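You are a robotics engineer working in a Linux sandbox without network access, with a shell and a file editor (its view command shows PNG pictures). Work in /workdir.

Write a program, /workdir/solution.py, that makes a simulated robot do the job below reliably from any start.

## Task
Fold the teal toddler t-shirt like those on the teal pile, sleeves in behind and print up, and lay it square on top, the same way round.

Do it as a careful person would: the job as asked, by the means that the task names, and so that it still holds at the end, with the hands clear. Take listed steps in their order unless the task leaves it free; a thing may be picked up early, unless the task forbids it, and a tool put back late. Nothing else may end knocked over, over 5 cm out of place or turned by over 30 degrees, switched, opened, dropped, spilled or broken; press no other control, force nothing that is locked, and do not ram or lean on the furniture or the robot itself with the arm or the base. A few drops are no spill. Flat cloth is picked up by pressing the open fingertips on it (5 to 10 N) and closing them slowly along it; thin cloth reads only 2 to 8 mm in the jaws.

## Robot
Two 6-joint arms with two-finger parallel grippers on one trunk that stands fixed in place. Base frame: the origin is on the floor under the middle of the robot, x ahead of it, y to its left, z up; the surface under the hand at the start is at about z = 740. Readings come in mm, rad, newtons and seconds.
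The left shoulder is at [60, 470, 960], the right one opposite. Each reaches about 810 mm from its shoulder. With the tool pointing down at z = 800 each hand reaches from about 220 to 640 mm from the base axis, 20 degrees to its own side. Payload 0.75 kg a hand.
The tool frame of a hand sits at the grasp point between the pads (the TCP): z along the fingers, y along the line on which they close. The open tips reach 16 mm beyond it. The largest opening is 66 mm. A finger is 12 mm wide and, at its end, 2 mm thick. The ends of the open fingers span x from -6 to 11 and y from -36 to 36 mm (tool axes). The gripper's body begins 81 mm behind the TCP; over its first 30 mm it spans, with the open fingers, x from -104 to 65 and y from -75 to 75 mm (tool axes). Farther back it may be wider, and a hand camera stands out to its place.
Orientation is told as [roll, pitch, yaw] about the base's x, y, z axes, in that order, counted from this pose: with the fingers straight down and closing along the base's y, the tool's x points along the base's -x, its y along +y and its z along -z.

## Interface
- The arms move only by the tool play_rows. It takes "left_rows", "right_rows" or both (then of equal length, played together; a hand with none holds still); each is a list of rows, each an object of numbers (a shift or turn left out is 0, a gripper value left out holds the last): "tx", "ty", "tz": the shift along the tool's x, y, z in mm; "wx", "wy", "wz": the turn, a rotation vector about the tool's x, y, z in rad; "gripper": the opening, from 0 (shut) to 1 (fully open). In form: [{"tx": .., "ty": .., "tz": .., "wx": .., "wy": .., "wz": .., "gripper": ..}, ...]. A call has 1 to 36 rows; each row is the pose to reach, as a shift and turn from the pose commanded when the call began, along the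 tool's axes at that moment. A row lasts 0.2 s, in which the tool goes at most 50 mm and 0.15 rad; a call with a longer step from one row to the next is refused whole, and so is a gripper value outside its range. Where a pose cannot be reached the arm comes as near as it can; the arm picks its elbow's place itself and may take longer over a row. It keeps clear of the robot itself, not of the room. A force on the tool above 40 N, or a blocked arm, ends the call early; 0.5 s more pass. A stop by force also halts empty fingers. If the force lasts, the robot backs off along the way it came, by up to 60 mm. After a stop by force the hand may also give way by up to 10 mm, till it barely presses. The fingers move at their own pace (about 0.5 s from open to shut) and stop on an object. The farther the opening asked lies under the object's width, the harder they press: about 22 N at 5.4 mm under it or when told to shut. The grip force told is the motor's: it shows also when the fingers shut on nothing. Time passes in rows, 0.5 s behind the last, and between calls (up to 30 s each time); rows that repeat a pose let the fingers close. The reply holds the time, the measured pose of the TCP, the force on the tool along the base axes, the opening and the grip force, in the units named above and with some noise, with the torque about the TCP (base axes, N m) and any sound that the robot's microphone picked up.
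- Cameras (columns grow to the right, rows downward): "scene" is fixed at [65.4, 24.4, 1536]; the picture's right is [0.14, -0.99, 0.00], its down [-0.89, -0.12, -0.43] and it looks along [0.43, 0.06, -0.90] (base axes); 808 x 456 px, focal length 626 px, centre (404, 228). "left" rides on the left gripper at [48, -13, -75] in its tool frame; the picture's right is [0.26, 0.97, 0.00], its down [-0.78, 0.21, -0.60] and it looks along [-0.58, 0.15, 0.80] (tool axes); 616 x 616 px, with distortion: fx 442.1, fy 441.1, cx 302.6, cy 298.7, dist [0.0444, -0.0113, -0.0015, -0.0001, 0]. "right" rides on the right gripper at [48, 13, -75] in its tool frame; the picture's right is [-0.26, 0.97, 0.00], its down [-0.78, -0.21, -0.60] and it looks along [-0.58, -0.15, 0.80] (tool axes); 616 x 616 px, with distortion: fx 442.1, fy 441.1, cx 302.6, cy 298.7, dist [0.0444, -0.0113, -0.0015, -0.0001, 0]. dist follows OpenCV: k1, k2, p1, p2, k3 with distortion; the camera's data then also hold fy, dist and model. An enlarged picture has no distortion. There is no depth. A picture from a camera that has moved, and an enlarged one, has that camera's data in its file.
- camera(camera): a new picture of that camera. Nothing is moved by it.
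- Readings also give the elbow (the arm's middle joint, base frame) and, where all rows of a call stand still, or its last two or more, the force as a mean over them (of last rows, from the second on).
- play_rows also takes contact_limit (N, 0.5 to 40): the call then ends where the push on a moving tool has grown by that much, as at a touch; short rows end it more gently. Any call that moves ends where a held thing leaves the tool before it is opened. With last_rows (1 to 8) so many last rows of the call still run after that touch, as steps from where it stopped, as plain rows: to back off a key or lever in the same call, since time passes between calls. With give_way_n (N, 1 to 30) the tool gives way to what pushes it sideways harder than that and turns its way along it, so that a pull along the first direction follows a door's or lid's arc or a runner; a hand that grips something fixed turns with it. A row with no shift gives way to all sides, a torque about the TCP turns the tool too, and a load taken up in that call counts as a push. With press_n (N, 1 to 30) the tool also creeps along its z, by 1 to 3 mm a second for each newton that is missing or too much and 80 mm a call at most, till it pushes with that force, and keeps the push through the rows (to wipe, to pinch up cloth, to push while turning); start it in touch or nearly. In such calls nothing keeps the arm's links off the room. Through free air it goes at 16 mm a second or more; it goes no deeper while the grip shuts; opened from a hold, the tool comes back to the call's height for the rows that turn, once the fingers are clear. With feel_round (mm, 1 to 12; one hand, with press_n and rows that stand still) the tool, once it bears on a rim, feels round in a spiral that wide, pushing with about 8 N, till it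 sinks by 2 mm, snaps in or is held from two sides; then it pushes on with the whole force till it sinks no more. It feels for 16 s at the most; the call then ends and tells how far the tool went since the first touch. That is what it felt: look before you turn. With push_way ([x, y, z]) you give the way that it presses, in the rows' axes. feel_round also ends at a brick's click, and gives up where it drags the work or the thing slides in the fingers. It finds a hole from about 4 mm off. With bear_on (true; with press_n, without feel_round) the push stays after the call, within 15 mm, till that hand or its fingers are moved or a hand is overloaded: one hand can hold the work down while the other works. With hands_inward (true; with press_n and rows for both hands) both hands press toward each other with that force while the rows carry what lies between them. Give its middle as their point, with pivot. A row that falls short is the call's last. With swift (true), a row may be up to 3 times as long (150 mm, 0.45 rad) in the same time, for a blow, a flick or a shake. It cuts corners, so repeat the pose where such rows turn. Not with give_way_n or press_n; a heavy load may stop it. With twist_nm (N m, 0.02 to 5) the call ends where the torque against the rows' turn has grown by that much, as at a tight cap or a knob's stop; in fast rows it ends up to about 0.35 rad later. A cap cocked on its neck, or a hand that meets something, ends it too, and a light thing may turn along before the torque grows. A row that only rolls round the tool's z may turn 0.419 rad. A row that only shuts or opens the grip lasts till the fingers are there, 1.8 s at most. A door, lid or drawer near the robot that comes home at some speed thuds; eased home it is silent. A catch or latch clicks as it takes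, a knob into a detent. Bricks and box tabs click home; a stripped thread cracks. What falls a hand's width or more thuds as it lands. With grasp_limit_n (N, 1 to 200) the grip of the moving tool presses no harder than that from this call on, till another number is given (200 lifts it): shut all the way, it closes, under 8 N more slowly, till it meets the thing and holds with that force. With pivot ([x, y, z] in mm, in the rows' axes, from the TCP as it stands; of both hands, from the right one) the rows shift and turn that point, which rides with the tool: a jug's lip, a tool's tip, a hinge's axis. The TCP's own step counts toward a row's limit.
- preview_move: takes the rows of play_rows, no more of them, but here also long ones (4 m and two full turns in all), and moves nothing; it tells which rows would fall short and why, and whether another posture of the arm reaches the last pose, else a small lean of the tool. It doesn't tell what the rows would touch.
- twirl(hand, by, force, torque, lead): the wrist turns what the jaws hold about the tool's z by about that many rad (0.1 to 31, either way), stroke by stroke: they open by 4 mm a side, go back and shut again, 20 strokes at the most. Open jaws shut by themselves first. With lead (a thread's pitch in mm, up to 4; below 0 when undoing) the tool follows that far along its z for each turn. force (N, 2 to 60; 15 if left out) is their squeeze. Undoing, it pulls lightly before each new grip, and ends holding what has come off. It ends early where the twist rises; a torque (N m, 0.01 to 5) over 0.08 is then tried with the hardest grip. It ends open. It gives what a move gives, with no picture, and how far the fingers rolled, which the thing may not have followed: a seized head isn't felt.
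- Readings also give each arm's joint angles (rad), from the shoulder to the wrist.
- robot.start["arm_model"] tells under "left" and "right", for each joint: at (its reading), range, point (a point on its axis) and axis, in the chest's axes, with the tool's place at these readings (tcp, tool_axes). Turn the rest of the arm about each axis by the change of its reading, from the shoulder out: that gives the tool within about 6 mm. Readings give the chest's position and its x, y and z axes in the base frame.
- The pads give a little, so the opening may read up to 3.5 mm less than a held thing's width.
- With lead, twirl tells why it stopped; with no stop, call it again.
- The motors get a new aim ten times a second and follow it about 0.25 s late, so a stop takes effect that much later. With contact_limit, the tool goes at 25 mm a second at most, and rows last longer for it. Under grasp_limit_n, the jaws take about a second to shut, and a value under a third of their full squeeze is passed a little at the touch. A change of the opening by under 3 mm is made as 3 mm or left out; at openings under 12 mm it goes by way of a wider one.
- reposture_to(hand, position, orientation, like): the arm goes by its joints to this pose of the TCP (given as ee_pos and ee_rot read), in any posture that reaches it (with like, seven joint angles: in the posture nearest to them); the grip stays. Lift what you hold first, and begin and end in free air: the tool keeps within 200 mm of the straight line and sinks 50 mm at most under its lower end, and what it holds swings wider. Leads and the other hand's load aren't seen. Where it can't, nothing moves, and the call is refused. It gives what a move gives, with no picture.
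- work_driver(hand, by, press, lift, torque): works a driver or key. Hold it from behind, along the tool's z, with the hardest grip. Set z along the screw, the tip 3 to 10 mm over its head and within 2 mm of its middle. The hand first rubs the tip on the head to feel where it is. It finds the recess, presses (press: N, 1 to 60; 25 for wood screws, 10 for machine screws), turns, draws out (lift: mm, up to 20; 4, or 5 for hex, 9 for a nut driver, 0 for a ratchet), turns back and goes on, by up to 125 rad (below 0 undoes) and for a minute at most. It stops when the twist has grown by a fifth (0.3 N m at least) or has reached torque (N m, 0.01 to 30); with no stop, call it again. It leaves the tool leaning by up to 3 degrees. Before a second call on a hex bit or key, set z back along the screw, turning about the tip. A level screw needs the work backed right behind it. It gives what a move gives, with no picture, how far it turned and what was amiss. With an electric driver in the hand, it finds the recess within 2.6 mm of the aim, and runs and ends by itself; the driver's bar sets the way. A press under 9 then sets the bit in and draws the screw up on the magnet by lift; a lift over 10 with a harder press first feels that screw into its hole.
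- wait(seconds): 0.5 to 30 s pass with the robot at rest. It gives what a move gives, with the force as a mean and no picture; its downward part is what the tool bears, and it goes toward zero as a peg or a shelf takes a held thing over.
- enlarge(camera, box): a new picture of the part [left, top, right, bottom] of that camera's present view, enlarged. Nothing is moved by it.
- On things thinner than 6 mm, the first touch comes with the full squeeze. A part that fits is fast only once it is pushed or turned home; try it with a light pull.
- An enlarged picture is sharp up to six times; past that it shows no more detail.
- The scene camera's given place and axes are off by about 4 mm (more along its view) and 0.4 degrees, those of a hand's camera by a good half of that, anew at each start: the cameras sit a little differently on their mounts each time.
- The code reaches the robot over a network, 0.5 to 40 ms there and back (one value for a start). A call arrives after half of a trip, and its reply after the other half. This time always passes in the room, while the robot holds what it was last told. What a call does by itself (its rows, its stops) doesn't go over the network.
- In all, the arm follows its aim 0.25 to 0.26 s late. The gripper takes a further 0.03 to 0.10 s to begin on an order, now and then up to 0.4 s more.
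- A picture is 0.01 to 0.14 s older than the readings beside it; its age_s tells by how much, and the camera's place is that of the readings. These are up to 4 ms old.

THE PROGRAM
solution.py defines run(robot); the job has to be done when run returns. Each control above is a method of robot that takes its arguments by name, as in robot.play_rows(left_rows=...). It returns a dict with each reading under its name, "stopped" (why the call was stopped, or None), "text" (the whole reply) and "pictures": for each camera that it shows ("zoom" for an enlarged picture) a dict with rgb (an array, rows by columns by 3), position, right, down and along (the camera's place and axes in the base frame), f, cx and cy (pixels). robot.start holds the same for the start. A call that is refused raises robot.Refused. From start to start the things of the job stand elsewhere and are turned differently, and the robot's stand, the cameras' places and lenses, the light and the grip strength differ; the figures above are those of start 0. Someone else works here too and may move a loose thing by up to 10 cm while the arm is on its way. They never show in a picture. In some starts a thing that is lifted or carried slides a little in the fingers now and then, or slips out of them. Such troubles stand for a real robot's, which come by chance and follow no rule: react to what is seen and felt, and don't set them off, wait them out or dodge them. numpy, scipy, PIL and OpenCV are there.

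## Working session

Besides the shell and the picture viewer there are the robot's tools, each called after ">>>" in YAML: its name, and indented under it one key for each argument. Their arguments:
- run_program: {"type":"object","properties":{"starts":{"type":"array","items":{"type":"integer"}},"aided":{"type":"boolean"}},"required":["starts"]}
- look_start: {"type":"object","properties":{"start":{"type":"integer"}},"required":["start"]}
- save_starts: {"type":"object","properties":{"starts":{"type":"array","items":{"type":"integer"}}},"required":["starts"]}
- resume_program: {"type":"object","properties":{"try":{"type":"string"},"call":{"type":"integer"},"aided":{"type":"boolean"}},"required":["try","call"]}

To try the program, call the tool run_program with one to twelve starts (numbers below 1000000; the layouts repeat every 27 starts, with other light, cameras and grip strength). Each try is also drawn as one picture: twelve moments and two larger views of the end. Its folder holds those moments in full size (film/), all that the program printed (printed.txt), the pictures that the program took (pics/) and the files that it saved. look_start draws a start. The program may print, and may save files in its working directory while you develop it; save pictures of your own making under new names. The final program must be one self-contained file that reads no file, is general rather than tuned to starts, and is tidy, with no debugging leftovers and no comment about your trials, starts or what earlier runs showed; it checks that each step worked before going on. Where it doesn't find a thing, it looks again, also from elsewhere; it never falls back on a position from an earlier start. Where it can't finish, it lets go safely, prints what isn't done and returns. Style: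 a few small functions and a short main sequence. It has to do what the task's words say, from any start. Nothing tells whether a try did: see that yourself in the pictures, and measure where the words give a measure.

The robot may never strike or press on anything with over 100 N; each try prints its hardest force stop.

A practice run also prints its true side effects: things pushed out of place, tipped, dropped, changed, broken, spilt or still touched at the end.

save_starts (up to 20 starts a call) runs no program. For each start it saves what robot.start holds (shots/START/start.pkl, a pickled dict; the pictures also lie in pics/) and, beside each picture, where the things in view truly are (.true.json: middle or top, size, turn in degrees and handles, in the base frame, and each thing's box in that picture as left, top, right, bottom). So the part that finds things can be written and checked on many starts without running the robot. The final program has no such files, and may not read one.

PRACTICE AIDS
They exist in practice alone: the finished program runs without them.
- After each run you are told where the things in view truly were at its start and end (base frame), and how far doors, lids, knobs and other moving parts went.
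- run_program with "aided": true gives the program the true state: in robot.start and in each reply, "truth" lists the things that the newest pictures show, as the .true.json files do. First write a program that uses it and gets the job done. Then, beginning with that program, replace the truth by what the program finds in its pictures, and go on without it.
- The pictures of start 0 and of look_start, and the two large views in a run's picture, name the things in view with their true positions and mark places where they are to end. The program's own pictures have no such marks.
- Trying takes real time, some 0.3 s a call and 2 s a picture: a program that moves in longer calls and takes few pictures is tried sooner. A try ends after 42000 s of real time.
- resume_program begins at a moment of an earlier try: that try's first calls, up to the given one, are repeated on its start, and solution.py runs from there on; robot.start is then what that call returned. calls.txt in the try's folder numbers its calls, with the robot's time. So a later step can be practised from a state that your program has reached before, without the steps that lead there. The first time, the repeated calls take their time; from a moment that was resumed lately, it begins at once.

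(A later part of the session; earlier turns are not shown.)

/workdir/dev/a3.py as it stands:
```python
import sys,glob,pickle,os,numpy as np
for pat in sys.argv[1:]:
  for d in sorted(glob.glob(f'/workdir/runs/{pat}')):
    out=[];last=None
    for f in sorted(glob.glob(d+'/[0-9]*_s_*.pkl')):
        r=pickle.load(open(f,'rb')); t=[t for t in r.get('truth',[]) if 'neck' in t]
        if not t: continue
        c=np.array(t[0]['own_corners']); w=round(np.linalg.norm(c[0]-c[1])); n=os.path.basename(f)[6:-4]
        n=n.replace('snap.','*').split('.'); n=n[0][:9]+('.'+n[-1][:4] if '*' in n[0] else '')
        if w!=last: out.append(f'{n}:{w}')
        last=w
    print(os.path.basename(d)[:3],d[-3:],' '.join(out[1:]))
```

```bash
cd /workdir; ls runs/032_start162; python3 dev/a3.py '032*'; python3 dev/g.py 032 all 'lay_on_pile' 4 400
```

```text
002_s_centre.see.pkl
002_s_centre.see.png
004_r_centre.make_room.spot_pile.look_down.pkl
004_r_centre.make_room.spot_pile.look_down.png
006_r_centre.make_room.spot_pile.look_down.pkl
006_r_centre.make_room.spot_pile.look_down.png
010_s_centre.see.pkl
010_s_centre.see.png
011_s_fold_corner.fold_in.see.pkl
011_s_fold_corner.fold_in.see.png
013_s_fold_corner.fold_in.pinch.check_unmoved.pkl
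013_s_fold_corner.fold_in.pinch.check_unmoved.png
014_l_fold_corner.fold_in.pinch.pkl
014_l_fold_corner.fold_in.pinch.png
021_s_fold_corner.fold_in.see.pkl
021_s_fold_corner.fold_in.see.png
023_s_fold_sleeve.fold_in.see.pkl
023_s_fold_sleeve.fold_in.see.png
025_s_fold_sleeve.fold_in.pinch.check_unmoved.pkl
025_s_fold_sleeve.fold_in.pinch.check_unmoved.png
026_l_fold_sleeve.fold_in.pinch.pkl
026_l_fold_sleeve.fold_in.pinch.png
032_s_fold_sleeve.fold_in.see.pkl
032_s_fold_sleeve.fold_in.see.png
034_s_fold_corner.fold_in.see.pkl
034_s_fold_corner.fold_in.see.png
036_s_fold_corner.fold_in.pinch.check_unmoved.pkl
036_s_fold_corner.fold_in.pinch.check_unmoved.png
037_r_fold_corner.fold_in.pinch.pkl
037_r_fold_corner.fold_in.pinch.png
044_s_fold_corner.fold_in.see.pkl
044_s_fold_corner.fold_in.see.png
046_s_fold_sleeve.fold_in.see.pkl
046_s_fold_sleeve.fold_in.see.png
048_s_fold_sleeve.fold_in.pinch.check_unmoved.pkl
048_s_fold_sleeve.fold_in.pinch.check_unmoved.png
049_r_fold_sleeve.fold_in.pinch.pkl
049_r_fold_sleeve.fold_in.pinch.png
054_s_fold_sleeve.fold_in.see.pkl
054_s_fold_sleeve.fold_in.see.png
056_s_fold_sleeve.fold_in.pinch.check_unmoved.pkl
056_s_fold_sleeve.fold_in.pinch.check_unmoved.png
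057_r_fold_sleeve.fold_in.pinch.pkl
057_r_fold_sleeve.fold_in.pinch.png
063_s_fold_sleeve.fold_in.see.pkl
063_s_fold_sleeve.fold_in.see.png
065_s_centre.see.pkl
065_s_centre.see.png
069_s_centre.see.pkl
069_s_centre.see.png
070_s_turn_up_hem.fold_up.see.pkl
070_s_turn_up_hem.fold_up.see.png
072_s_turn_up_hem.fold_up.take_end.pinch.check_unmoved.pkl
072_s_turn_up_hem.fold_up.take_end.pinch.check_unmoved.png
073_l_turn_up_hem.fold_up.take_end.pinch.pkl
073_l_turn_up_hem.fold_up.take_end.pinch.png
074_r_turn_up_hem.fold_up.take_end.pinch.pkl
074_r_turn_up_hem.fold_up.take_end.pinch.png
081_s_turn_up_hem.fold_up.see.pkl
081_s_turn_up_hem.fold_up.see.png
083_s_centre.see.pkl
083_s_centre.see.png
087_s_centre.see.pkl
087_s_centre.see.png
088_s_fold_in_half.fold_up.see.pkl
088_s_fold_in_half.fold_up.see.png
090_s_fold_in_half.fold_up.take_end.pinch.check_unmoved.pkl
090_s_fold_in_half.fold_up.take_end.pinch.check_unmoved.png
091_l_fold_in_half.fold_up.take_end.pinch.pkl
091_l_fold_in_half.fold_up.take_end.pinch.png
092_r_fold_in_half.fold_up.take_end.pinch.pkl
092_r_fold_in_half.fold_up.take_end.pinch.png
099_s_fold_in_half.fold_up.see.pkl
099_s_fold_in_half.fold_up.see.png
101_s_turn_round.see.pkl
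101_s_turn_round.see.png
105_s_turn_round.see.pkl
105_s_turn_round.see.png
109_s_turn_round.see.pkl
109_s_turn_round.see.png
112_r_fetch.spot.spot_pile.look_down.pkl
112_r_fetch.spot.spot_pile.look_down.png
116_s_fetch.see.pkl
116_s_fetch.see.png
117_s_lay_on_pile.see.pkl
117_s_lay_on_pile.see.png
118_s_lay_on_pile.see.pkl
118_s_lay_on_pile.see.png
120_s_lay_on_pile.take_end.pinch.check_unmoved.pkl
120_s_lay_on_pile.take_end.pinch.check_unmoved.png
121_l_lay_on_pile.take_end.pinch.pkl
121_l_lay_on_pile.take_end.pinch.png
122_r_lay_on_pile.take_end.pinch.pkl
122_r_lay_on_pile.take_end.pinch.png
126_s_snap.lay_on_pile.take_end.pinch.pkl
126_s_snap.lay_on_pile.take_end.pinch.png
128_s_snap.lay_on_pile.carry.pkl
128_s_snap.lay_on_pile.carry.png
130_s_snap.lay_on_pile.carry.pkl
130_s_snap.lay_on_pile.carry.png
132_s_snap.lay_on_pile.carry.pkl
132_s_snap.lay_on_pile.carry.png
134_s_snap.lay_on_pile.release.pkl
134_s_snap.lay_on_pile.release.png
136_s_lay_on_pile.pkl
136_s_lay_on_pile.png
139_r_put_back.spot.spot_pile.look_down.pkl
139_r_put_back.spot.spot_pile.look_down.png
143_r_put_back.spot.spot_pile.look_down.pkl
143_r_put_back.spot.spot_pile.look_down.png
calls.txt
film
film.png
fold_corner.pkl
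fold_corner.png
fold_in_half.pkl
fold_in_half.png
fold_sleeve.pkl
fold_sleeve.png
lay_on_pile.pkl
lay_on_pile.png
log.txt
pics
printed.txt
solution.py
turn_round.pkl
turn_round.png
turn_up_hem.pkl
turn_up_hem.png
032 162 fold_corn:182 fold_slee:176 fold_corn:50 fold_slee:48 fold_slee:46 centre:51 turn_up_h:43 centre:46 fold_in_h:82 turn_roun:83 turn_roun:81 *lay_on_p.pinc:74 *lay_on_p.carr:77 *lay_on_p.carr:83 *lay_on_p.rele:86
032 163 fold_corn:158
032 164 fold_corn:176 fold_slee:177 fold_corn:43 fold_slee:41 centre:40 turn_up_h:43 centre:44 fold_in_h:57 turn_roun:58 turn_roun:59 *lay_on_p.pinc:56 *lay_on_p.carr:113 *lay_on_p.carr:107 *lay_on_p.carr:127 *lay_on_p.rele:131
032 165 centre:301 fold_corn:165 fold_slee:166 fold_corn:29 fold_slee:20 fold_in_h:29 turn_roun:31 turn_roun:29 turn_roun:28 *lay_on_p.pinc:30 *lay_on_p.carr:77 *lay_on_p.carr:86
032 166 fold_corn:185 fold_slee:179 fold_corn:40 fold_slee:36 centre:38 turn_up_h:28 centre:29 fold_in_h:57 turn_roun:54 *lay_on_p.pinc:50 *lay_on_p.carr:113 *lay_on_p.carr:107 *lay_on_p.carr:130 *lay_on_p.rele:132
032 167 fold_corn:173 fold_slee:169 fold_corn:12 fold_slee:13 centre:14
032 168 centre:300 fold_corn:169 fold_slee:166 fold_corn:20 fold_slee:13 centre:14 turn_up_h:21 centre:20 fold_in_h:55 turn_roun:56 turn_roun:50 *lay_on_p.pinc:48 *lay_on_p.carr:135 *lay_on_p.carr:129 *lay_on_p.carr:163 *lay_on_p.rele:165
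032 169 centre:300 fold_corn:148
032 170 fold_corn:185 fold_slee:184 fold_corn:61 fold_slee:53 centre:57 turn_up_h:61 centre:62 fold_in_h:100 turn_roun:99 turn_roun:108 *lay_on_p.pinc:97 *lay_on_p.carr:164 *lay_on_p.carr:153 *lay_on_p.rele:157
032 171 centre:302
032 172 fold_corn:185 fold_slee:176 fold_corn:51 fold_slee:46 centre:47 turn_up_h:67 centre:71 fold_in_h:86 turn_roun:83 turn_roun:85 *lay_on_p.pinc:79 *lay_on_p.carr:76 *lay_on_p.carr:85 *lay_on_p.carr:94
032 173 fold_corn:177 fold_slee:172 fold_corn:34 fold_slee:30 centre:31 fold_in_h:24 turn_roun:32 turn_roun:30 turn_roun:29 *lay_on_p.pinc:33 *lay_on_p.carr:88 *lay_on_p.carr:85 *lay_on_p.carr:105 *lay_on_p.rele:108
```

View /workdir/m.png

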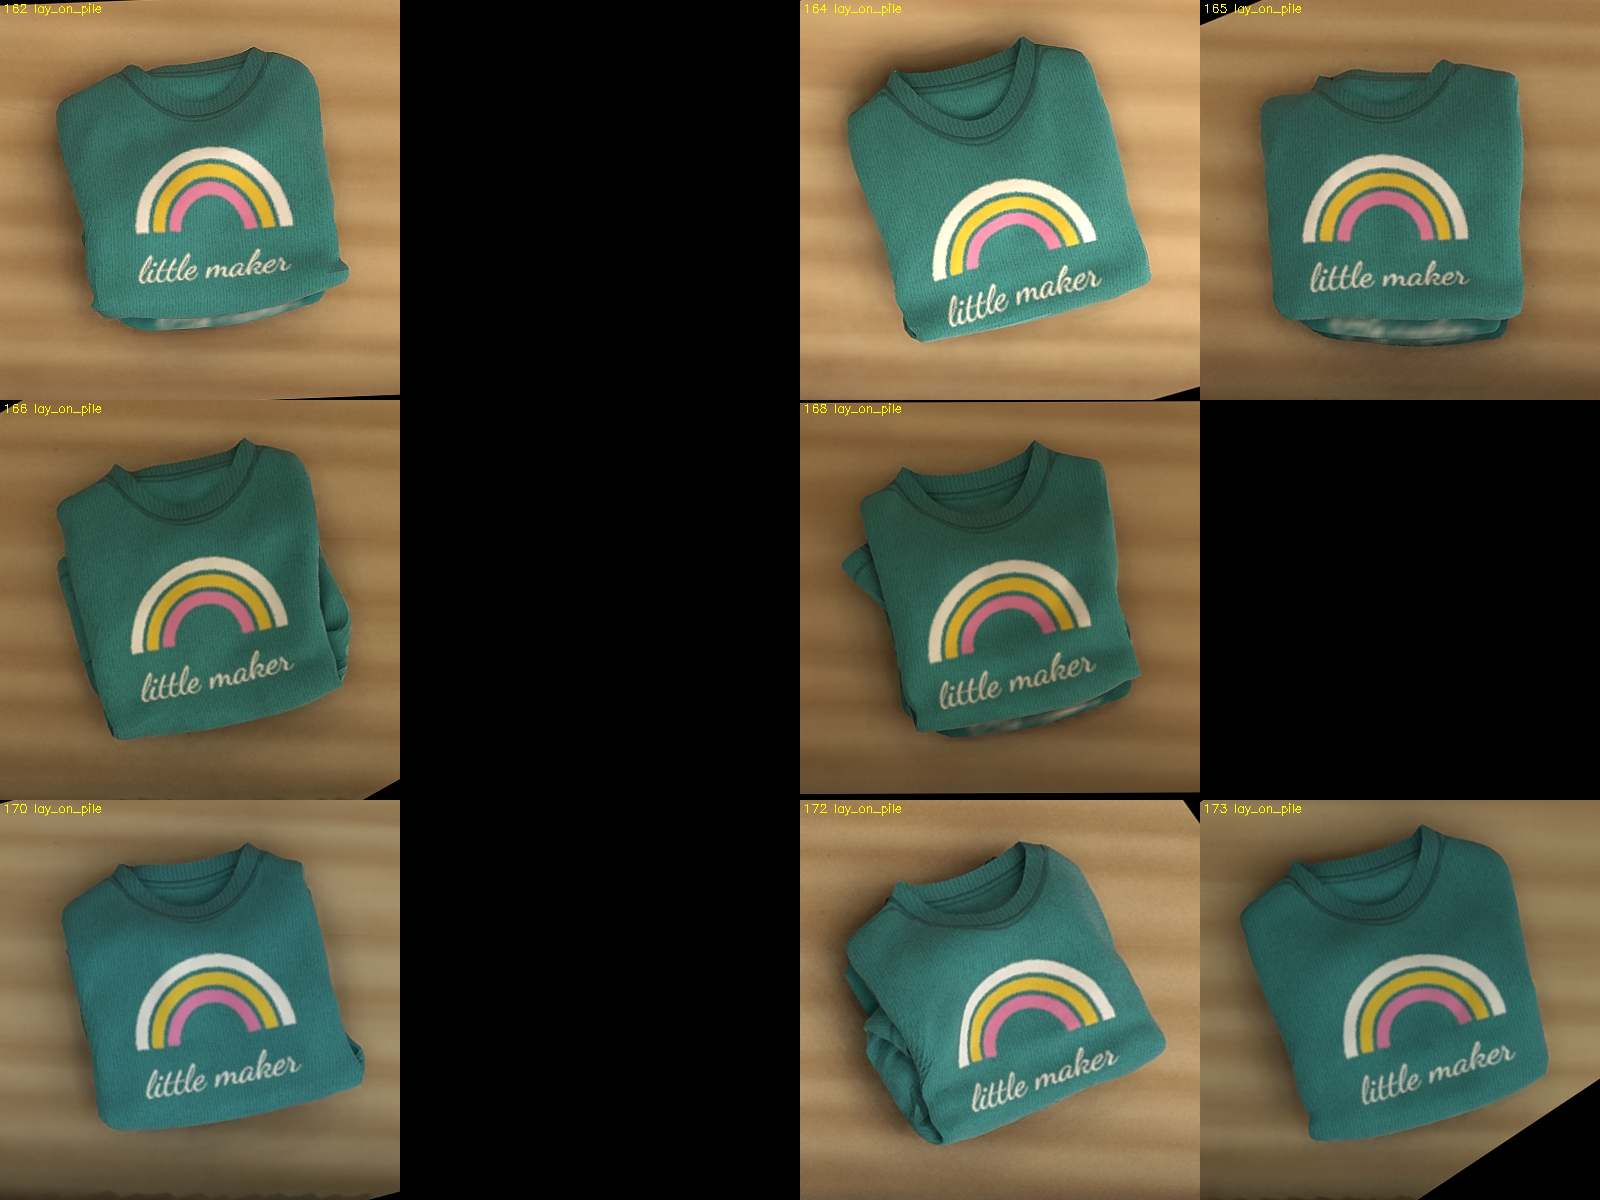

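```bash
cd /workdir; cat dev/g.py | head -60; python3 dev/g.py 032 all '*s_fold_corner.fold_in.see:1' 4 400 260
```

```text
"""g.py RUN starts|all patterns cols size [half]  (pattern may end in :k for the k-th match, :* for all)"""
import sys; sys.path.insert(0,'/workdir/dev')
from vis import *
import os,glob
def tile(run,n,size,half):
    if n is None: return np.zeros((size,size,3),np.uint8)
    r,p=shot(run,n); p={**p,**{k:np.array(p[k],float) for k in('position','right','down','along')}}
    if r['cam']=='scene':
        t=[t for t in r.get('truth',[]) if 'toddler' in t['name']]
        x,y,z=t[0]['centre'] if t else (400,0,748)
        im=top(p,min(z,792),(x+half,x-half),(y+half,y-half),2*half/size)
    else: im=p['rgb'][::-1,::-1]
    im=cv2.resize(np.ascontiguousarray(im),(size,size),interpolation=cv2.INTER_AREA)
    cv2.putText(im,run.split('start')[-1]+' '+n[:26],(3,12),0,0.4,(255,255,0),1)
    return im
a=sys.argv
if a[2]=='all': runs=sorted([os.path.basename(d) for i in a[1].split(',') for d in glob.glob(f'/workdir/runs/{i}_start*')],key=lambda s:int(s.split('start')[-1]))
else: runs=[f'{i}_start{s}' for i in a[1].split(',') for s in a[2].split(',') if os.path.exists(f'/workdir/runs/{i}_start{s}')]
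cols=int(a[4]); size=int(a[5]); half=int(a[6]) if len(a)>6 else 150; ims=[]
for r in runs:
    for pat in a[3].split(','):
        pat,_,k=pat.partition(':'); m=sorted(os.path.basename(f)[:-4] for f in glob.glob(f'/workdir/runs/{r}/{pat}.pkl'))
        if k=='*': ims+=[tile(r,n,size,half) for n in m]
        else:
            k=int(k or -1); ims.append(tile(r,m[k] if -len(m)<=k<len(m) else None,size,half))
while len(ims)%cols: ims.append(np.zeros_like(ims[0]))
save(np.vstack([np.hstack(ims[i:i+cols]) for i in range(0,len(ims),cols)]))
```

View /workdir/m.png

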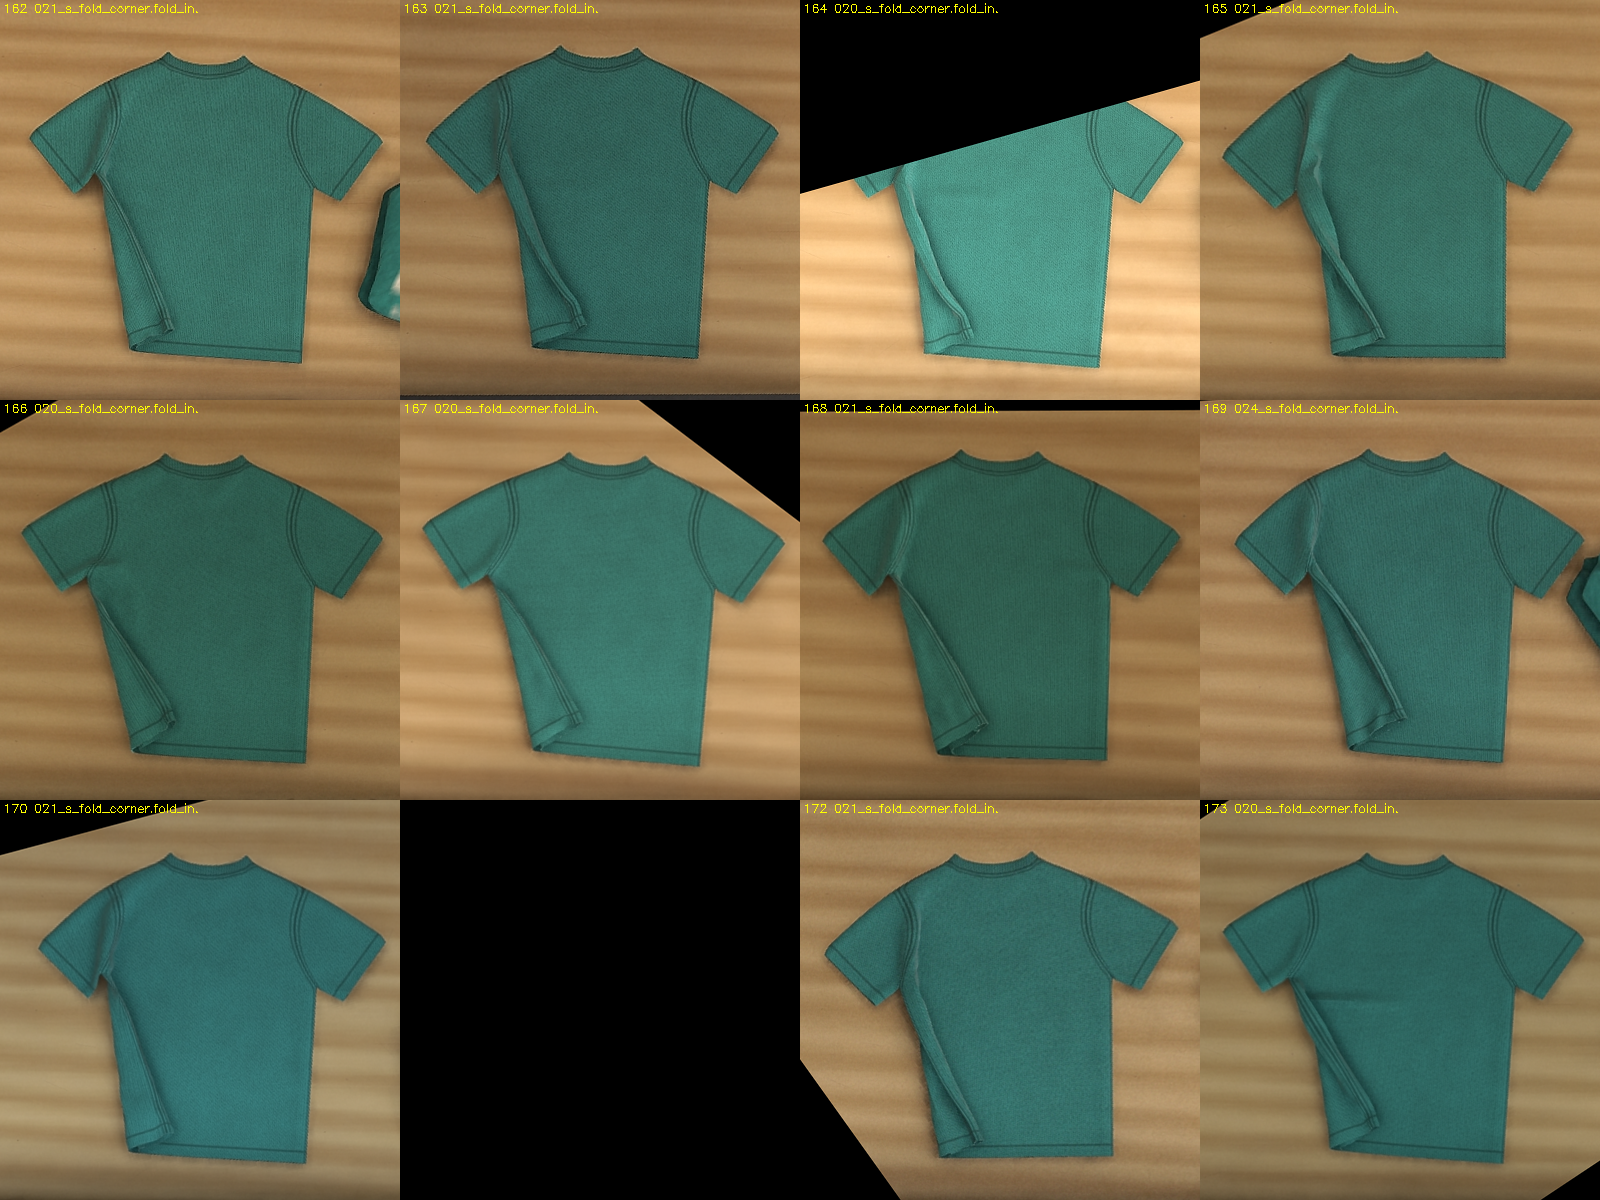

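```bash
cd /workdir; for s in 163 169 167 171; do echo == $s; grep -v "^   edge" runs/032_start$s/log.txt | cut -c1-230 | grep -A3 -B6 -m2 TROUBLE; done; python3 dev/g.py 032 162,164,165,166,167,168,170,172,173 '*s_fold_sleeve.fold_in.see' 5 380 220
```

```text
== 163
   find half-folded shirt [0.99 0.93] exp [540.   6.] -1 -> None
#23 pic scene fold_corner.fold_in.see teal t:[450.0, 2.0, 744.0],None c=[[239.0, -126.0, 742.0], [277.0, 27.0, 756.0]] n=[630.0, 2.0, 742.0] folded:[320.0, -409.0, 770.0],-94.0 folded:[325.0, -404.0, 750.0],-96.0
   find half-folded shirt [0.99 0.94] exp [540.   6.] -1 -> None
#24 t=36.2 fold_corner.fold_in.see.look_down L [ 422    8 1040] e=[ 3  0 -1] F=[10 -9  7] g=66.0/0  
#25 pic left fold_corner.fold_in.see.look_down
   find half-folded shirt [0.32 0.99] exp [540.   6.] -1 -> None
TROUBLE fold_corner.fold_in.see the half-folded shirt is not to be seen
#27 t=41.4 let_go L [340 400 950] e=[ 2 -1 -3] F=[10 -2  0] g=30.0/0 R [ 340 -400  950] e=[-2  2 -3] F=[ 8  2 -1] g=30.0/0  
#29 pic scene fold_corner.fold_in.see teal t:[450.0, 2.0, 744.0],None c=[[239.0, -126.0, 742.0], [277.0, 27.0, 756.0]] n=[630.0, 2.0, 742.0] folded:[320.0, -409.0, 770.0],-94.0 folded:[325.0, -404.0, 750.0],-96.0
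   find open shirt [0.99 0.91] exp [540.   6.] -1 -> None
#31 pic scene fold_corner.fold_in.see teal t:[450.0, 2.0, 744.0],None c=[[239.0, -126.0, 742.0], [277.0, 27.0, 756.0]] n=[630.0, 2.0, 742.0] folded:[320.0, -409.0, 770.0],-94.0 folded:[325.0, -404.0, 750.0],-96.0
   find open shirt [0.99 0.9 ] exp [540.   6.] -1 -> None
#32 t=47.3 fold_corner.fold_in.see.look_down L [ 422    8 1040] e=[ 2  2 -4] F=[11 -9  7] g=64.2/0  
#33 pic left fold_corner.fold_in.see.look_down
   find open shirt [0.31 0.99] exp [540.   6.] -1 -> None
TROUBLE fold_corner.fold_in.see the open shirt is not to be seen
#35 t=52.0 let_go L [340 400 950] e=[ 2 -2 -3] F=[10 -1  0] g=29.7/0 R [ 340 -400  950] e=[-2  2 -2] F=[-4 -1 -3] g=30.0/0  
#37 pic scene fold_corner.fold_in.see teal t:[450.0, 2.0, 744.0],None c=[[239.0, -126.0, 742.0], [277.0, 27.0, 756.0]] n=[630.0, 2.0, 742.0] folded:[320.0, -409.0, 770.0],-94.0 folded:[325.0, -404.0, 750.0],-96.0
   find open shirt [0.99 0.91] exp [540.   6.] -1 -> None
== 169
   find half-folded shirt [0.98 0.9 ] exp [541.   4.] -1 -> None
#26 pic scene fold_corner.fold_in.see teal t:[456.0, 10.0, 744.0],None c=[[243.0, -118.0, 742.0], [297.0, 19.0, 759.0]] n=[636.0, 9.0, 742.0] folded:[442.0, -316.0, 770.0],-59.0 folded:[442.0, -307.0, 750.0],-61.0
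   find half-folded shirt [0.97 0.9 ] exp [541.   4.] -1 -> None
#27 t=44.6 fold_corner.fold_in.see.look_down L [ 423    7 1040] e=[ 3  1 -9] F=[ 11 -10   5] g=63.9/0  
#28 pic left fold_corner.fold_in.see.look_down
   find half-folded shirt [0.31 0.96] exp [541.   4.] -1 -> None
TROUBLE fold_corner.fold_in.see the half-folded shirt is not to be seen
#30 t=49.2 let_go L [340 400 950] e=[ 1  0 -4] F=[11 -3  1] g=29.9/0 R [ 340 -400  950] e=[-1  2 -3] F=[ 8  0 -1] g=29.8/0  
#32 pic scene fold_corner.fold_in.see teal t:[456.0, 10.0, 744.0],None c=[[243.0, -118.0, 742.0], [297.0, 19.0, 759.0]] n=[636.0, 9.0, 742.0] folded:[442.0, -316.0, 770.0],-59.0 folded:[442.0, -307.0, 750.0],-61.0
   find open shirt [0.98 0.89] exp [541.   4.] -1 -> None
#34 pic scene fold_corner.fold_in.see teal t:[456.0, 10.0, 744.0],None c=[[243.0, -118.0, 742.0], [297.0, 19.0, 759.0]] n=[636.0, 9.0, 742.0] folded:[442.0, -316.0, 770.0],-59.0 folded:[442.0, -307.0, 750.0],-61.0
   find open shirt [0.98 0.89] exp [541.   4.] -1 -> None
#35 t=55.2 fold_corner.fold_in.see.look_down L [ 423    7 1040] e=[  3   0 -11] F=[ 12 -11   5] g=66.0/0  
#36 pic left fold_corner.fold_in.see.look_down
   find open shirt [0.3  0.96] exp [541.   4.] -1 -> None
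TROUBLE fold_corner.fold_in.see the open shirt is not to be seen
#38 t=60.1 let_go L [340 400 950] e=[ 0 -1 -4] F=[11 -2  0] g=29.9/0 R [ 340 -400  950] e=[ 0  2 -3] F=[-5  0 -1] g=29.8/0  
#40 pic scene fold_corner.fold_in.see teal t:[456.0, 10.0, 744.0],None c=[[243.0, -118.0, 742.0], [297.0, 19.0, 759.0]] n=[636.0, 9.0, 742.0] folded:[442.0, -316.0, 770.0],-59.0 folded:[442.0, -307.0, 750.0],-61.0
   find open shirt [0.98 0.89] exp [541.   4.] -1 -> None
== 167
#56 t=85.2 centre.slide L [431  88 729] e=[ 5 -5 18] F=[-6  6 18] g=49.8/1 R [439 -36 729] e=[ 4  6 21] F=[-5 -7 16] g=49.8/1  
#57 t=87.6 centre.slide L [471  62 830] e=[ -6   3 -24] F=[-1  1 -6] g=49.4/0 R [471 -62 830] e=[ -7  -4 -23] F=[-3 -2 -7] g=49.4/0  
#59 pic scene centre.see teal t:[477.0, 9.0, 747.0],None c=[[315.0, 2.0, 753.0], [319.0, 15.0, 749.0]] n=[649.0, 20.0, 742.0] folded:[454.0, -430.0, 770.0],-81.0 folded:[459.0, -420.0, 750.0],-84.0
   find shirt with both sleeves in [1.   0.98] exp [561.   0.] 0 -> [551.  11.] 4.0 size [380. 182.]
#60 pic scene turn_up_hem.fold_up.see teal t:[477.0, 9.0, 747.0],None c=[[315.0, 2.0, 753.0], [319.0, 15.0, 749.0]] n=[649.0, 20.0, 742.0] folded:[454.0, -430.0, 770.0],-81.0 folded:[459.0, -420.0, 750.0],-84.0
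   find shirt with both sleeves in [1.   0.98] exp [551.  11.] 4 -> [551.  11.] 4.2 size [380. 182.]
TROUBLE turn_up_hem.fold_up.take_end.edge_shift the cloth's edge is not where it was
#61 t=92.5 let_go L [340 400 950] e=[ 2 -4 -4] F=[12 -2  0] g=30.4/0 R [ 340 -400  950] e=[ 1  3 -4] F=[11  3  0] g=30.4/0  
#63 pic scene turn_up_hem.fold_up.see teal t:[477.0, 9.0, 747.0],None c=[[315.0, 2.0, 753.0], [319.0, 15.0, 749.0]] n=[649.0, 20.0, 742.0] folded:[454.0, -430.0, 770.0],-81.0 folded:[459.0, -420.0, 750.0],-84.0
   find shirt with both sleeves in [1.   0.98] exp [551.  11.] 4 -> [551.  11.] 4.2 size [380. 182.]
TROUBLE turn_up_hem.fold_up.take_end.edge_shift the cloth's edge is not where it was
#64 t=95.1 let_go L [340 400 950] e=[ 1 -2 -4] F=[11 -1  0] g=30.4/0 R [ 340 -400  950] e=[ 0  2 -4] F=[ 6  0 -2] g=30.4/0  
#66 pic scene turn_up_hem.fold_up.see teal t:[477.0, 9.0, 747.0],None c=[[315.0, 2.0, 753.0], [319.0, 15.0, 749.0]] n=[649.0, 20.0, 742.0] folded:[454.0, -430.0, 770.0],-81.0 folded:[459.0, -420.0, 750.0],-84.0
   find shirt with both sleeves in [1.   0.98] exp [551.  11.] 4 -> [551.  11.] 4.2 size [380. 182.]
== 171
#16 t=30.5 fold_corner.fold_in.pinch L [281 156 756] e=[ 3 -2  5] F=[0 2 4] g=35.1/0  
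#17 pic scene fold_corner.fold_in.pinch.check_unmoved teal t:[465.0, 11.0, 743.0],None c=[[257.0, -120.0, 742.0], [292.0, 180.0, 742.0]] n=[637.0, 8.0, 742.0] folded:[463.0, -377.0, 770.0],-70.0 folded:[466.0, -366.0, 750.0],-73.0
   find open shirt [0.92 0.99] exp [538.   6.] -2 -> [537.   6.] -1.1 size [388. 480.]
#18 pic left fold_corner.fold_in.pinch
#19 t=32.6 fold_corner.fold_in.pinch L [278 167 734] e=[ 3 -4 10] F=[-3  1 18] g=35.7/2  
#20 t=34.1 fold_corner.fold_in.pinch L [277 150 734] e=[ 4  9 10] F=[-11  26  27] g=0.0/24  
TROUBLE fold_corner.fold_in.pinch.check_held the cloth is not in the fingers
TROUBLE let_go stopped in row 2 (left hand): the force on the tool passed its limit at 64 N (the readings are from after the stop); the commanded pose is now the measured one
#21 t=35.0 let_go L [277 150 890] e=[   5   17 -146] F=[ 4 -6 -1] g=11.7/0 R [ 340 -400  950] e=[-1  1 -7] F=[ 4 -1  3] g=30.6/0 stopped in row 2 (left hand): the force on the tool passed its limit at 64 N (the readings are from a
#22 t=37.2 let_go L [282 167 890] e=[ -3   5 -13] F=[ 0  0 -8] g=29.7/0 R [ 339 -399  943] e=[0 0 0] F=[3 0 2] g=30.6/0  
#24 t=41.2 let_go L [340 400 950] e=[-3  1 -9] F=[ 2 -1 -5] g=29.7/0 R [ 340 -400  950] e=[-2 -1 -6] F=[ 1  0 -6] g=30.6/0  
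```

View /workdir/m.png

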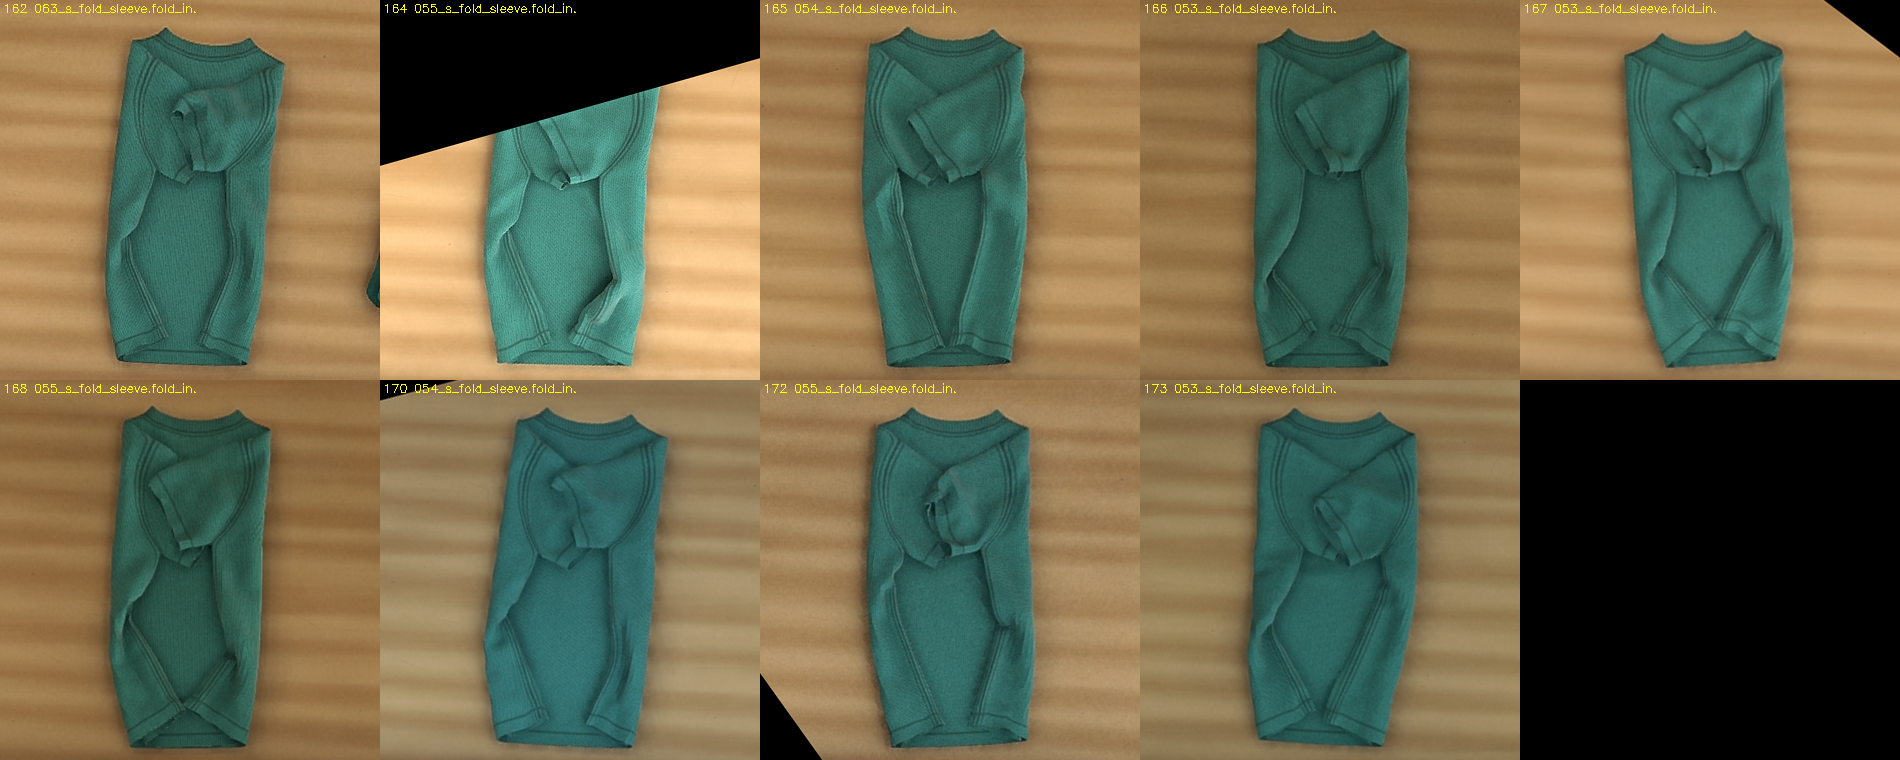

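```bash
cd /workdir; python3 dev/g.py 032 165,173 'fold_in_half,turn_round,*snap.lay_on_pile.take_end.pinch,*snap.lay_on_pile.carry:1,*snap.lay_on_pile.carry:2,*put_back*' 6 320; grep -v "^   edge" runs/032_start169/log.txt | cut -c1-200 | tail -32 | head -20;  grep -v "^   edge" runs/032_start165/log.txt | cut -c1-220 | tail -36
```

```text
   find pile [0.49 0.9 ] exp [ 520. -400.] 0 -> None
TROUBLE put_back.spot.spot_pile the pile is not to be seen
#84 t=112.8 let_go L [340 400 950] e=[ 1 -1 -3] F=[1 1 1] g=29.9/0 R [ 490 -400 1030] e=[-1  2 -9] F=[-9  0 -6] g=29.9/0  
#86 t=118.9 put_back.spot.spot_pile.look_down R [ 417 -338  890] e=[-2  1  2] F=[-15  -6  -2] g=66.0/0  
#87 pic right put_back.spot.spot_pile.look_down teal t:[456.0, 10.0, 744.0],None c=[[243.0, -118.0, 742.0], [297.0, 19.0, 759.0]] n=[636.0, 9.0, 742.0] folded:[442.0, -316.0, 770.0],-59.0 folded:[442.
   find pile [0.79 0.93] exp [ 443. -323.] 29 -> None
#88 t=120.6 put_back.spot.spot_pile.look_down R [ 400 -400 1030] e=[  0   0 -12] F=[-1  0 -8] g=66.0/0  
#89 pic right put_back.spot.spot_pile.look_down teal t:[456.0, 10.0, 744.0],None c=[[243.0, -118.0, 742.0], [297.0, 19.0, 759.0]] n=[636.0, 9.0, 742.0] folded:[442.0, -316.0, 770.0],-59.0 folded:[442.
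   find pile [0.73 1.  ] exp [ 430. -400.] 0 -> [ 440. -317.] 27.7 size [179. 166.]
#90 t=122.3 put_back.spot.spot_pile.look_down R [ 413 -330  890] e=[1 1 6] F=[3 0 6] g=66.0/0  
#91 pic right put_back.spot.spot_pile.look_down teal t:[456.0, 10.0, 744.0],None c=[[243.0, -118.0, 742.0], [297.0, 19.0, 759.0]] n=[636.0, 9.0, 742.0] folded:[442.0, -316.0, 770.0],-59.0 folded:[442.
   find pile [0.82 0.93] exp [ 440. -317.] 28 -> None
#92 t=124.4 put_back.spot.spot_pile.look_down R [ 400 -540 1030] e=[ -1   0 -15] F=[-2  2 -8] g=66.0/0  
#93 pic right put_back.spot.spot_pile.look_down teal t:[456.0, 10.0, 744.0],None c=[[243.0, -118.0, 742.0], [297.0, 19.0, 759.0]] n=[636.0, 9.0, 742.0] folded:[442.0, -316.0, 770.0],-59.0 folded:[442.
   find pile None exp [ 430. -540.] 0 -> None
#94 t=126.6 put_back.spot.spot_pile.look_down R [ 400 -260 1030] e=[-2 -2  3] F=[-17  -8  -8] g=66.0/0  
#95 pic right put_back.spot.spot_pile.look_down teal t:[456.0, 10.0, 744.0],None c=[[243.0, -118.0, 742.0], [297.0, 19.0, 759.0]] n=[636.0, 9.0, 742.0] folded:[442.0, -316.0, 770.0],-59.0 folded:[442.
   find pile [0.9  0.94] exp [ 430. -260.] 0 -> [ 435. -314.] 29.7 size [179. 175.]
#96 t=128.4 put_back.spot.spot_pile.look_down R [ 409 -328  890] e=[1 4 7] F=[2 1 6] g=66.0/0  
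#97 pic right put_back.spot.spot_pile.look_down teal t:[456.0, 10.0, 744.0],None c=[[243.0, -118.0, 742.0], [297.0, 19.0, 759.0]] n=[636.0, 9.0, 742.0] folded:[442.0, -316.0, 770.0],-59.0 folded:[442.
   find pile [0.76 1.  ] exp [ 339. -538.] 33 -> [ 339. -538.] 32.4 size [174. 163.]
#91 t=148.7 fetch.push.push_pile R [ 382 -653  750] e=[2 2 2] F=[ 3 -2  5] g=63.6/0  
#92 t=156.3 fetch.push.push_pile R [ 320 -264  890] e=[ -4  -2 -10] F=[-2 -1 -8] g=63.6/0  
#94 pic scene fetch.see teal t:[374.0, 119.0, 750.0],None c=[[290.0, 141.0, 744.0], [292.0, 113.0, 746.0]] n=[272.0, 148.0, 742.0] folded:[338.0, -146.0, 770.0],-92.0 folded:[337.0, -153.0, 750.0],-92.0
   find pile [1. 1.] exp [ 348. -140.] -1 -> [ 333. -144.] -1.6 size [180. 169.] motif 1420 [-33.   2.]
#95 pic scene lay_on_pile.see teal t:[374.0, 119.0, 750.0],None c=[[290.0, 141.0, 744.0], [292.0, 113.0, 746.0]] n=[272.0, 148.0, 742.0] folded:[338.0, -146.0, 770.0],-92.0 folded:[337.0, -153.0, 750.0],-92.0
   find pile [1. 1.] exp [ 333. -144.] -2 -> [ 334. -144.] -1.8 size [180. 169.] motif 1413 [-33.   2.]
#96 pic scene lay_on_pile.see teal t:[374.0, 119.0, 750.0],None c=[[290.0, 141.0, 744.0], [292.0, 113.0, 746.0]] n=[272.0, 148.0, 742.0] folded:[338.0, -146.0, 770.0],-92.0 folded:[337.0, -153.0, 750.0],-92.0
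   find folded shirt [1. 1.] exp [367. 125.] 168 -> [367. 125.] 167.6 size [202. 187.]
#97 t=165.2 lay_on_pile.take_end.pinch L [456 185 774] e=[-1  1  4] F=[-11   7   3] g=40.1/0 R [427  29 774] e=[ 1 -3  2] F=[-14 -17   3] g=40.5/0  
#98 pic scene lay_on_pile.take_end.pinch.check_unmoved teal t:[374.0, 119.0, 750.0],None c=[[290.0, 141.0, 744.0], [292.0, 113.0, 746.0]] n=[272.0, 148.0, 742.0] folded:[338.0, -146.0, 770.0],-92.0 folded:[337.0, -153.0,
   find folded shirt [0.94 1.  ] exp [367. 125.] 168 -> [366. 125.] 167.0 size [201. 186.]
#99 pic left lay_on_pile.take_end.pinch
#100 pic right lay_on_pile.take_end.pinch
#101 t=167.7 lay_on_pile.take_end.pinch L [454 188 728] e=[ 2 -3 11] F=[-6  5 10] g=40.1/0 R [427  32 727] e=[ 3 -2 12] F=[-14 -19  14] g=39.8/0  
#102 t=169.5 lay_on_pile.take_end.pinch L [435 193 728] e=[11 -7 12] F=[15 -6  9] g=8.8/8 R [407  36 727] e=[13  1 12] F=[17 16  8] g=8.2/9  
#103 snap c=[[297.0, 142.0, 744.0], [298.0, 112.0, 746.0]] n=[279.0, 148.0, 742.0]
#104 t=173.1 lay_on_pile.carry L [367 205 977] e=[ -2   1 -10] F=[-1  1 -9] g=7.5/5 R [338  51 977] e=[  0  -2 -23] F=[-1 -3 -8] g=7.8/6  
#105 snap c=[[339.0, 158.0, 818.0], [328.0, 82.0, 810.0]] n=[355.0, 149.0, 786.0]
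#106 t=178.2 lay_on_pile.carry L [439 -67 977] e=[1 3 3] F=[-16  21  -6] g=7.5/5 R [ 437 -224  977] e=[ 1  2 -8] F=[ 9  6 -2] g=7.8/6  
#107 snap c=[[430.0, -112.0, 836.0], [429.0, -188.0, 825.0]] n=[452.0, -115.0, 803.0]
#108 t=182.4 lay_on_pile.carry L [271 -62 797] e=[  4   4 -11] F=[  9 -18  -3] g=7.8/6 R [ 270 -219  797] e=[ 3  0 -3] F=[10  7 -4] g=7.8/7  
#109 snap c=[[405.0, -115.0, 790.0], [392.0, -200.0, 793.0]] n=[446.0, -132.0, 772.0]
#110 t=184.4 lay_on_pile.release L [244 -56 862] e=[  1   4 -18] F=[ 0  4 -7] g=25.8/0 R [ 242 -223  862] e=[-2 -3 -9] F=[-1 -1 -8] g=25.8/0  
#111 snap c=[[406.0, -116.0, 788.0], [393.0, -201.0, 792.0]] n=[446.0, -133.0, 769.0]
#113 pic scene lay_on_pile teal t:[339.0, -141.0, 793.0],None c=[[406.0, -116.0, 788.0], [393.0, -201.0, 792.0]] n=[446.0, -133.0, 769.0] folded:[338.0, -146.0, 770.0],-92.0 folded:[337.0, -153.0, 750.0],-92.0
   find pile with the shirt on it [1. 1.] exp [ 334. -144.] -2 -> [ 339. -137.] 1.8 size [191. 189.] motif 1738 [-10.   9.]
#115 t=190.7 put_back.spot.spot_pile.look_down R [ 304 -143  890] e=[ 0 -3  1] F=[-10 -10  -2] g=66.0/0  
#116 pic right put_back.spot.spot_pile.look_down teal t:[339.0, -141.0, 793.0],None c=[[406.0, -116.0, 788.0], [393.0, -201.0, 792.0]] n=[446.0, -133.0, 769.0] folded:[338.0, -146.0, 770.0],-92.0 folded:[337.0, -153.0, 7
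   find pile with the shirt on it [0.74 0.99] exp [ 334. -144.] -2 -> [ 347. -151.] 1.4 size [180. 183.] motif 303 [-63.  15.]
#117 t=195.2 put_back.push.push_pile R [372 -31 750] e=[3 2 6] F=[-1 -2  3] g=66.0/0  
#118 t=201.9 put_back.push.push_pile R [ 295 -418  890] e=[-2 -2 -7] F=[ 1 -2 -8] g=66.0/0  
#119 t=205.3 put_back.spot.spot_pile.look_down R [ 314 -554  890] e=[-2  4  0] F=[-10   2  -1] g=66.0/0  
#120 pic right put_back.spot.spot_pile.look_down teal t:[337.0, -540.0, 793.0],None c=[[386.0, -488.0, 788.0], [412.0, -569.0, 792.0]] n=[429.0, -484.0, 769.0] folded:[338.0, -545.0, 770.0],-66.0 folded:[338.0, -538.0, 7
   find pile with the shirt on it [0.7  0.99] exp [ 339. -538.] 32 -> [ 343. -558.] 28.8 size [184. 190.] motif 346 [-63.  17.]
#121 t=207.1 let_go L [340 400 950] e=[-4  0 -4] F=[ 4 -1 -2] g=29.9/0 R [ 314 -554  890] e=[-2  3 -1] F=[-2  1  1] g=29.9/0  
```

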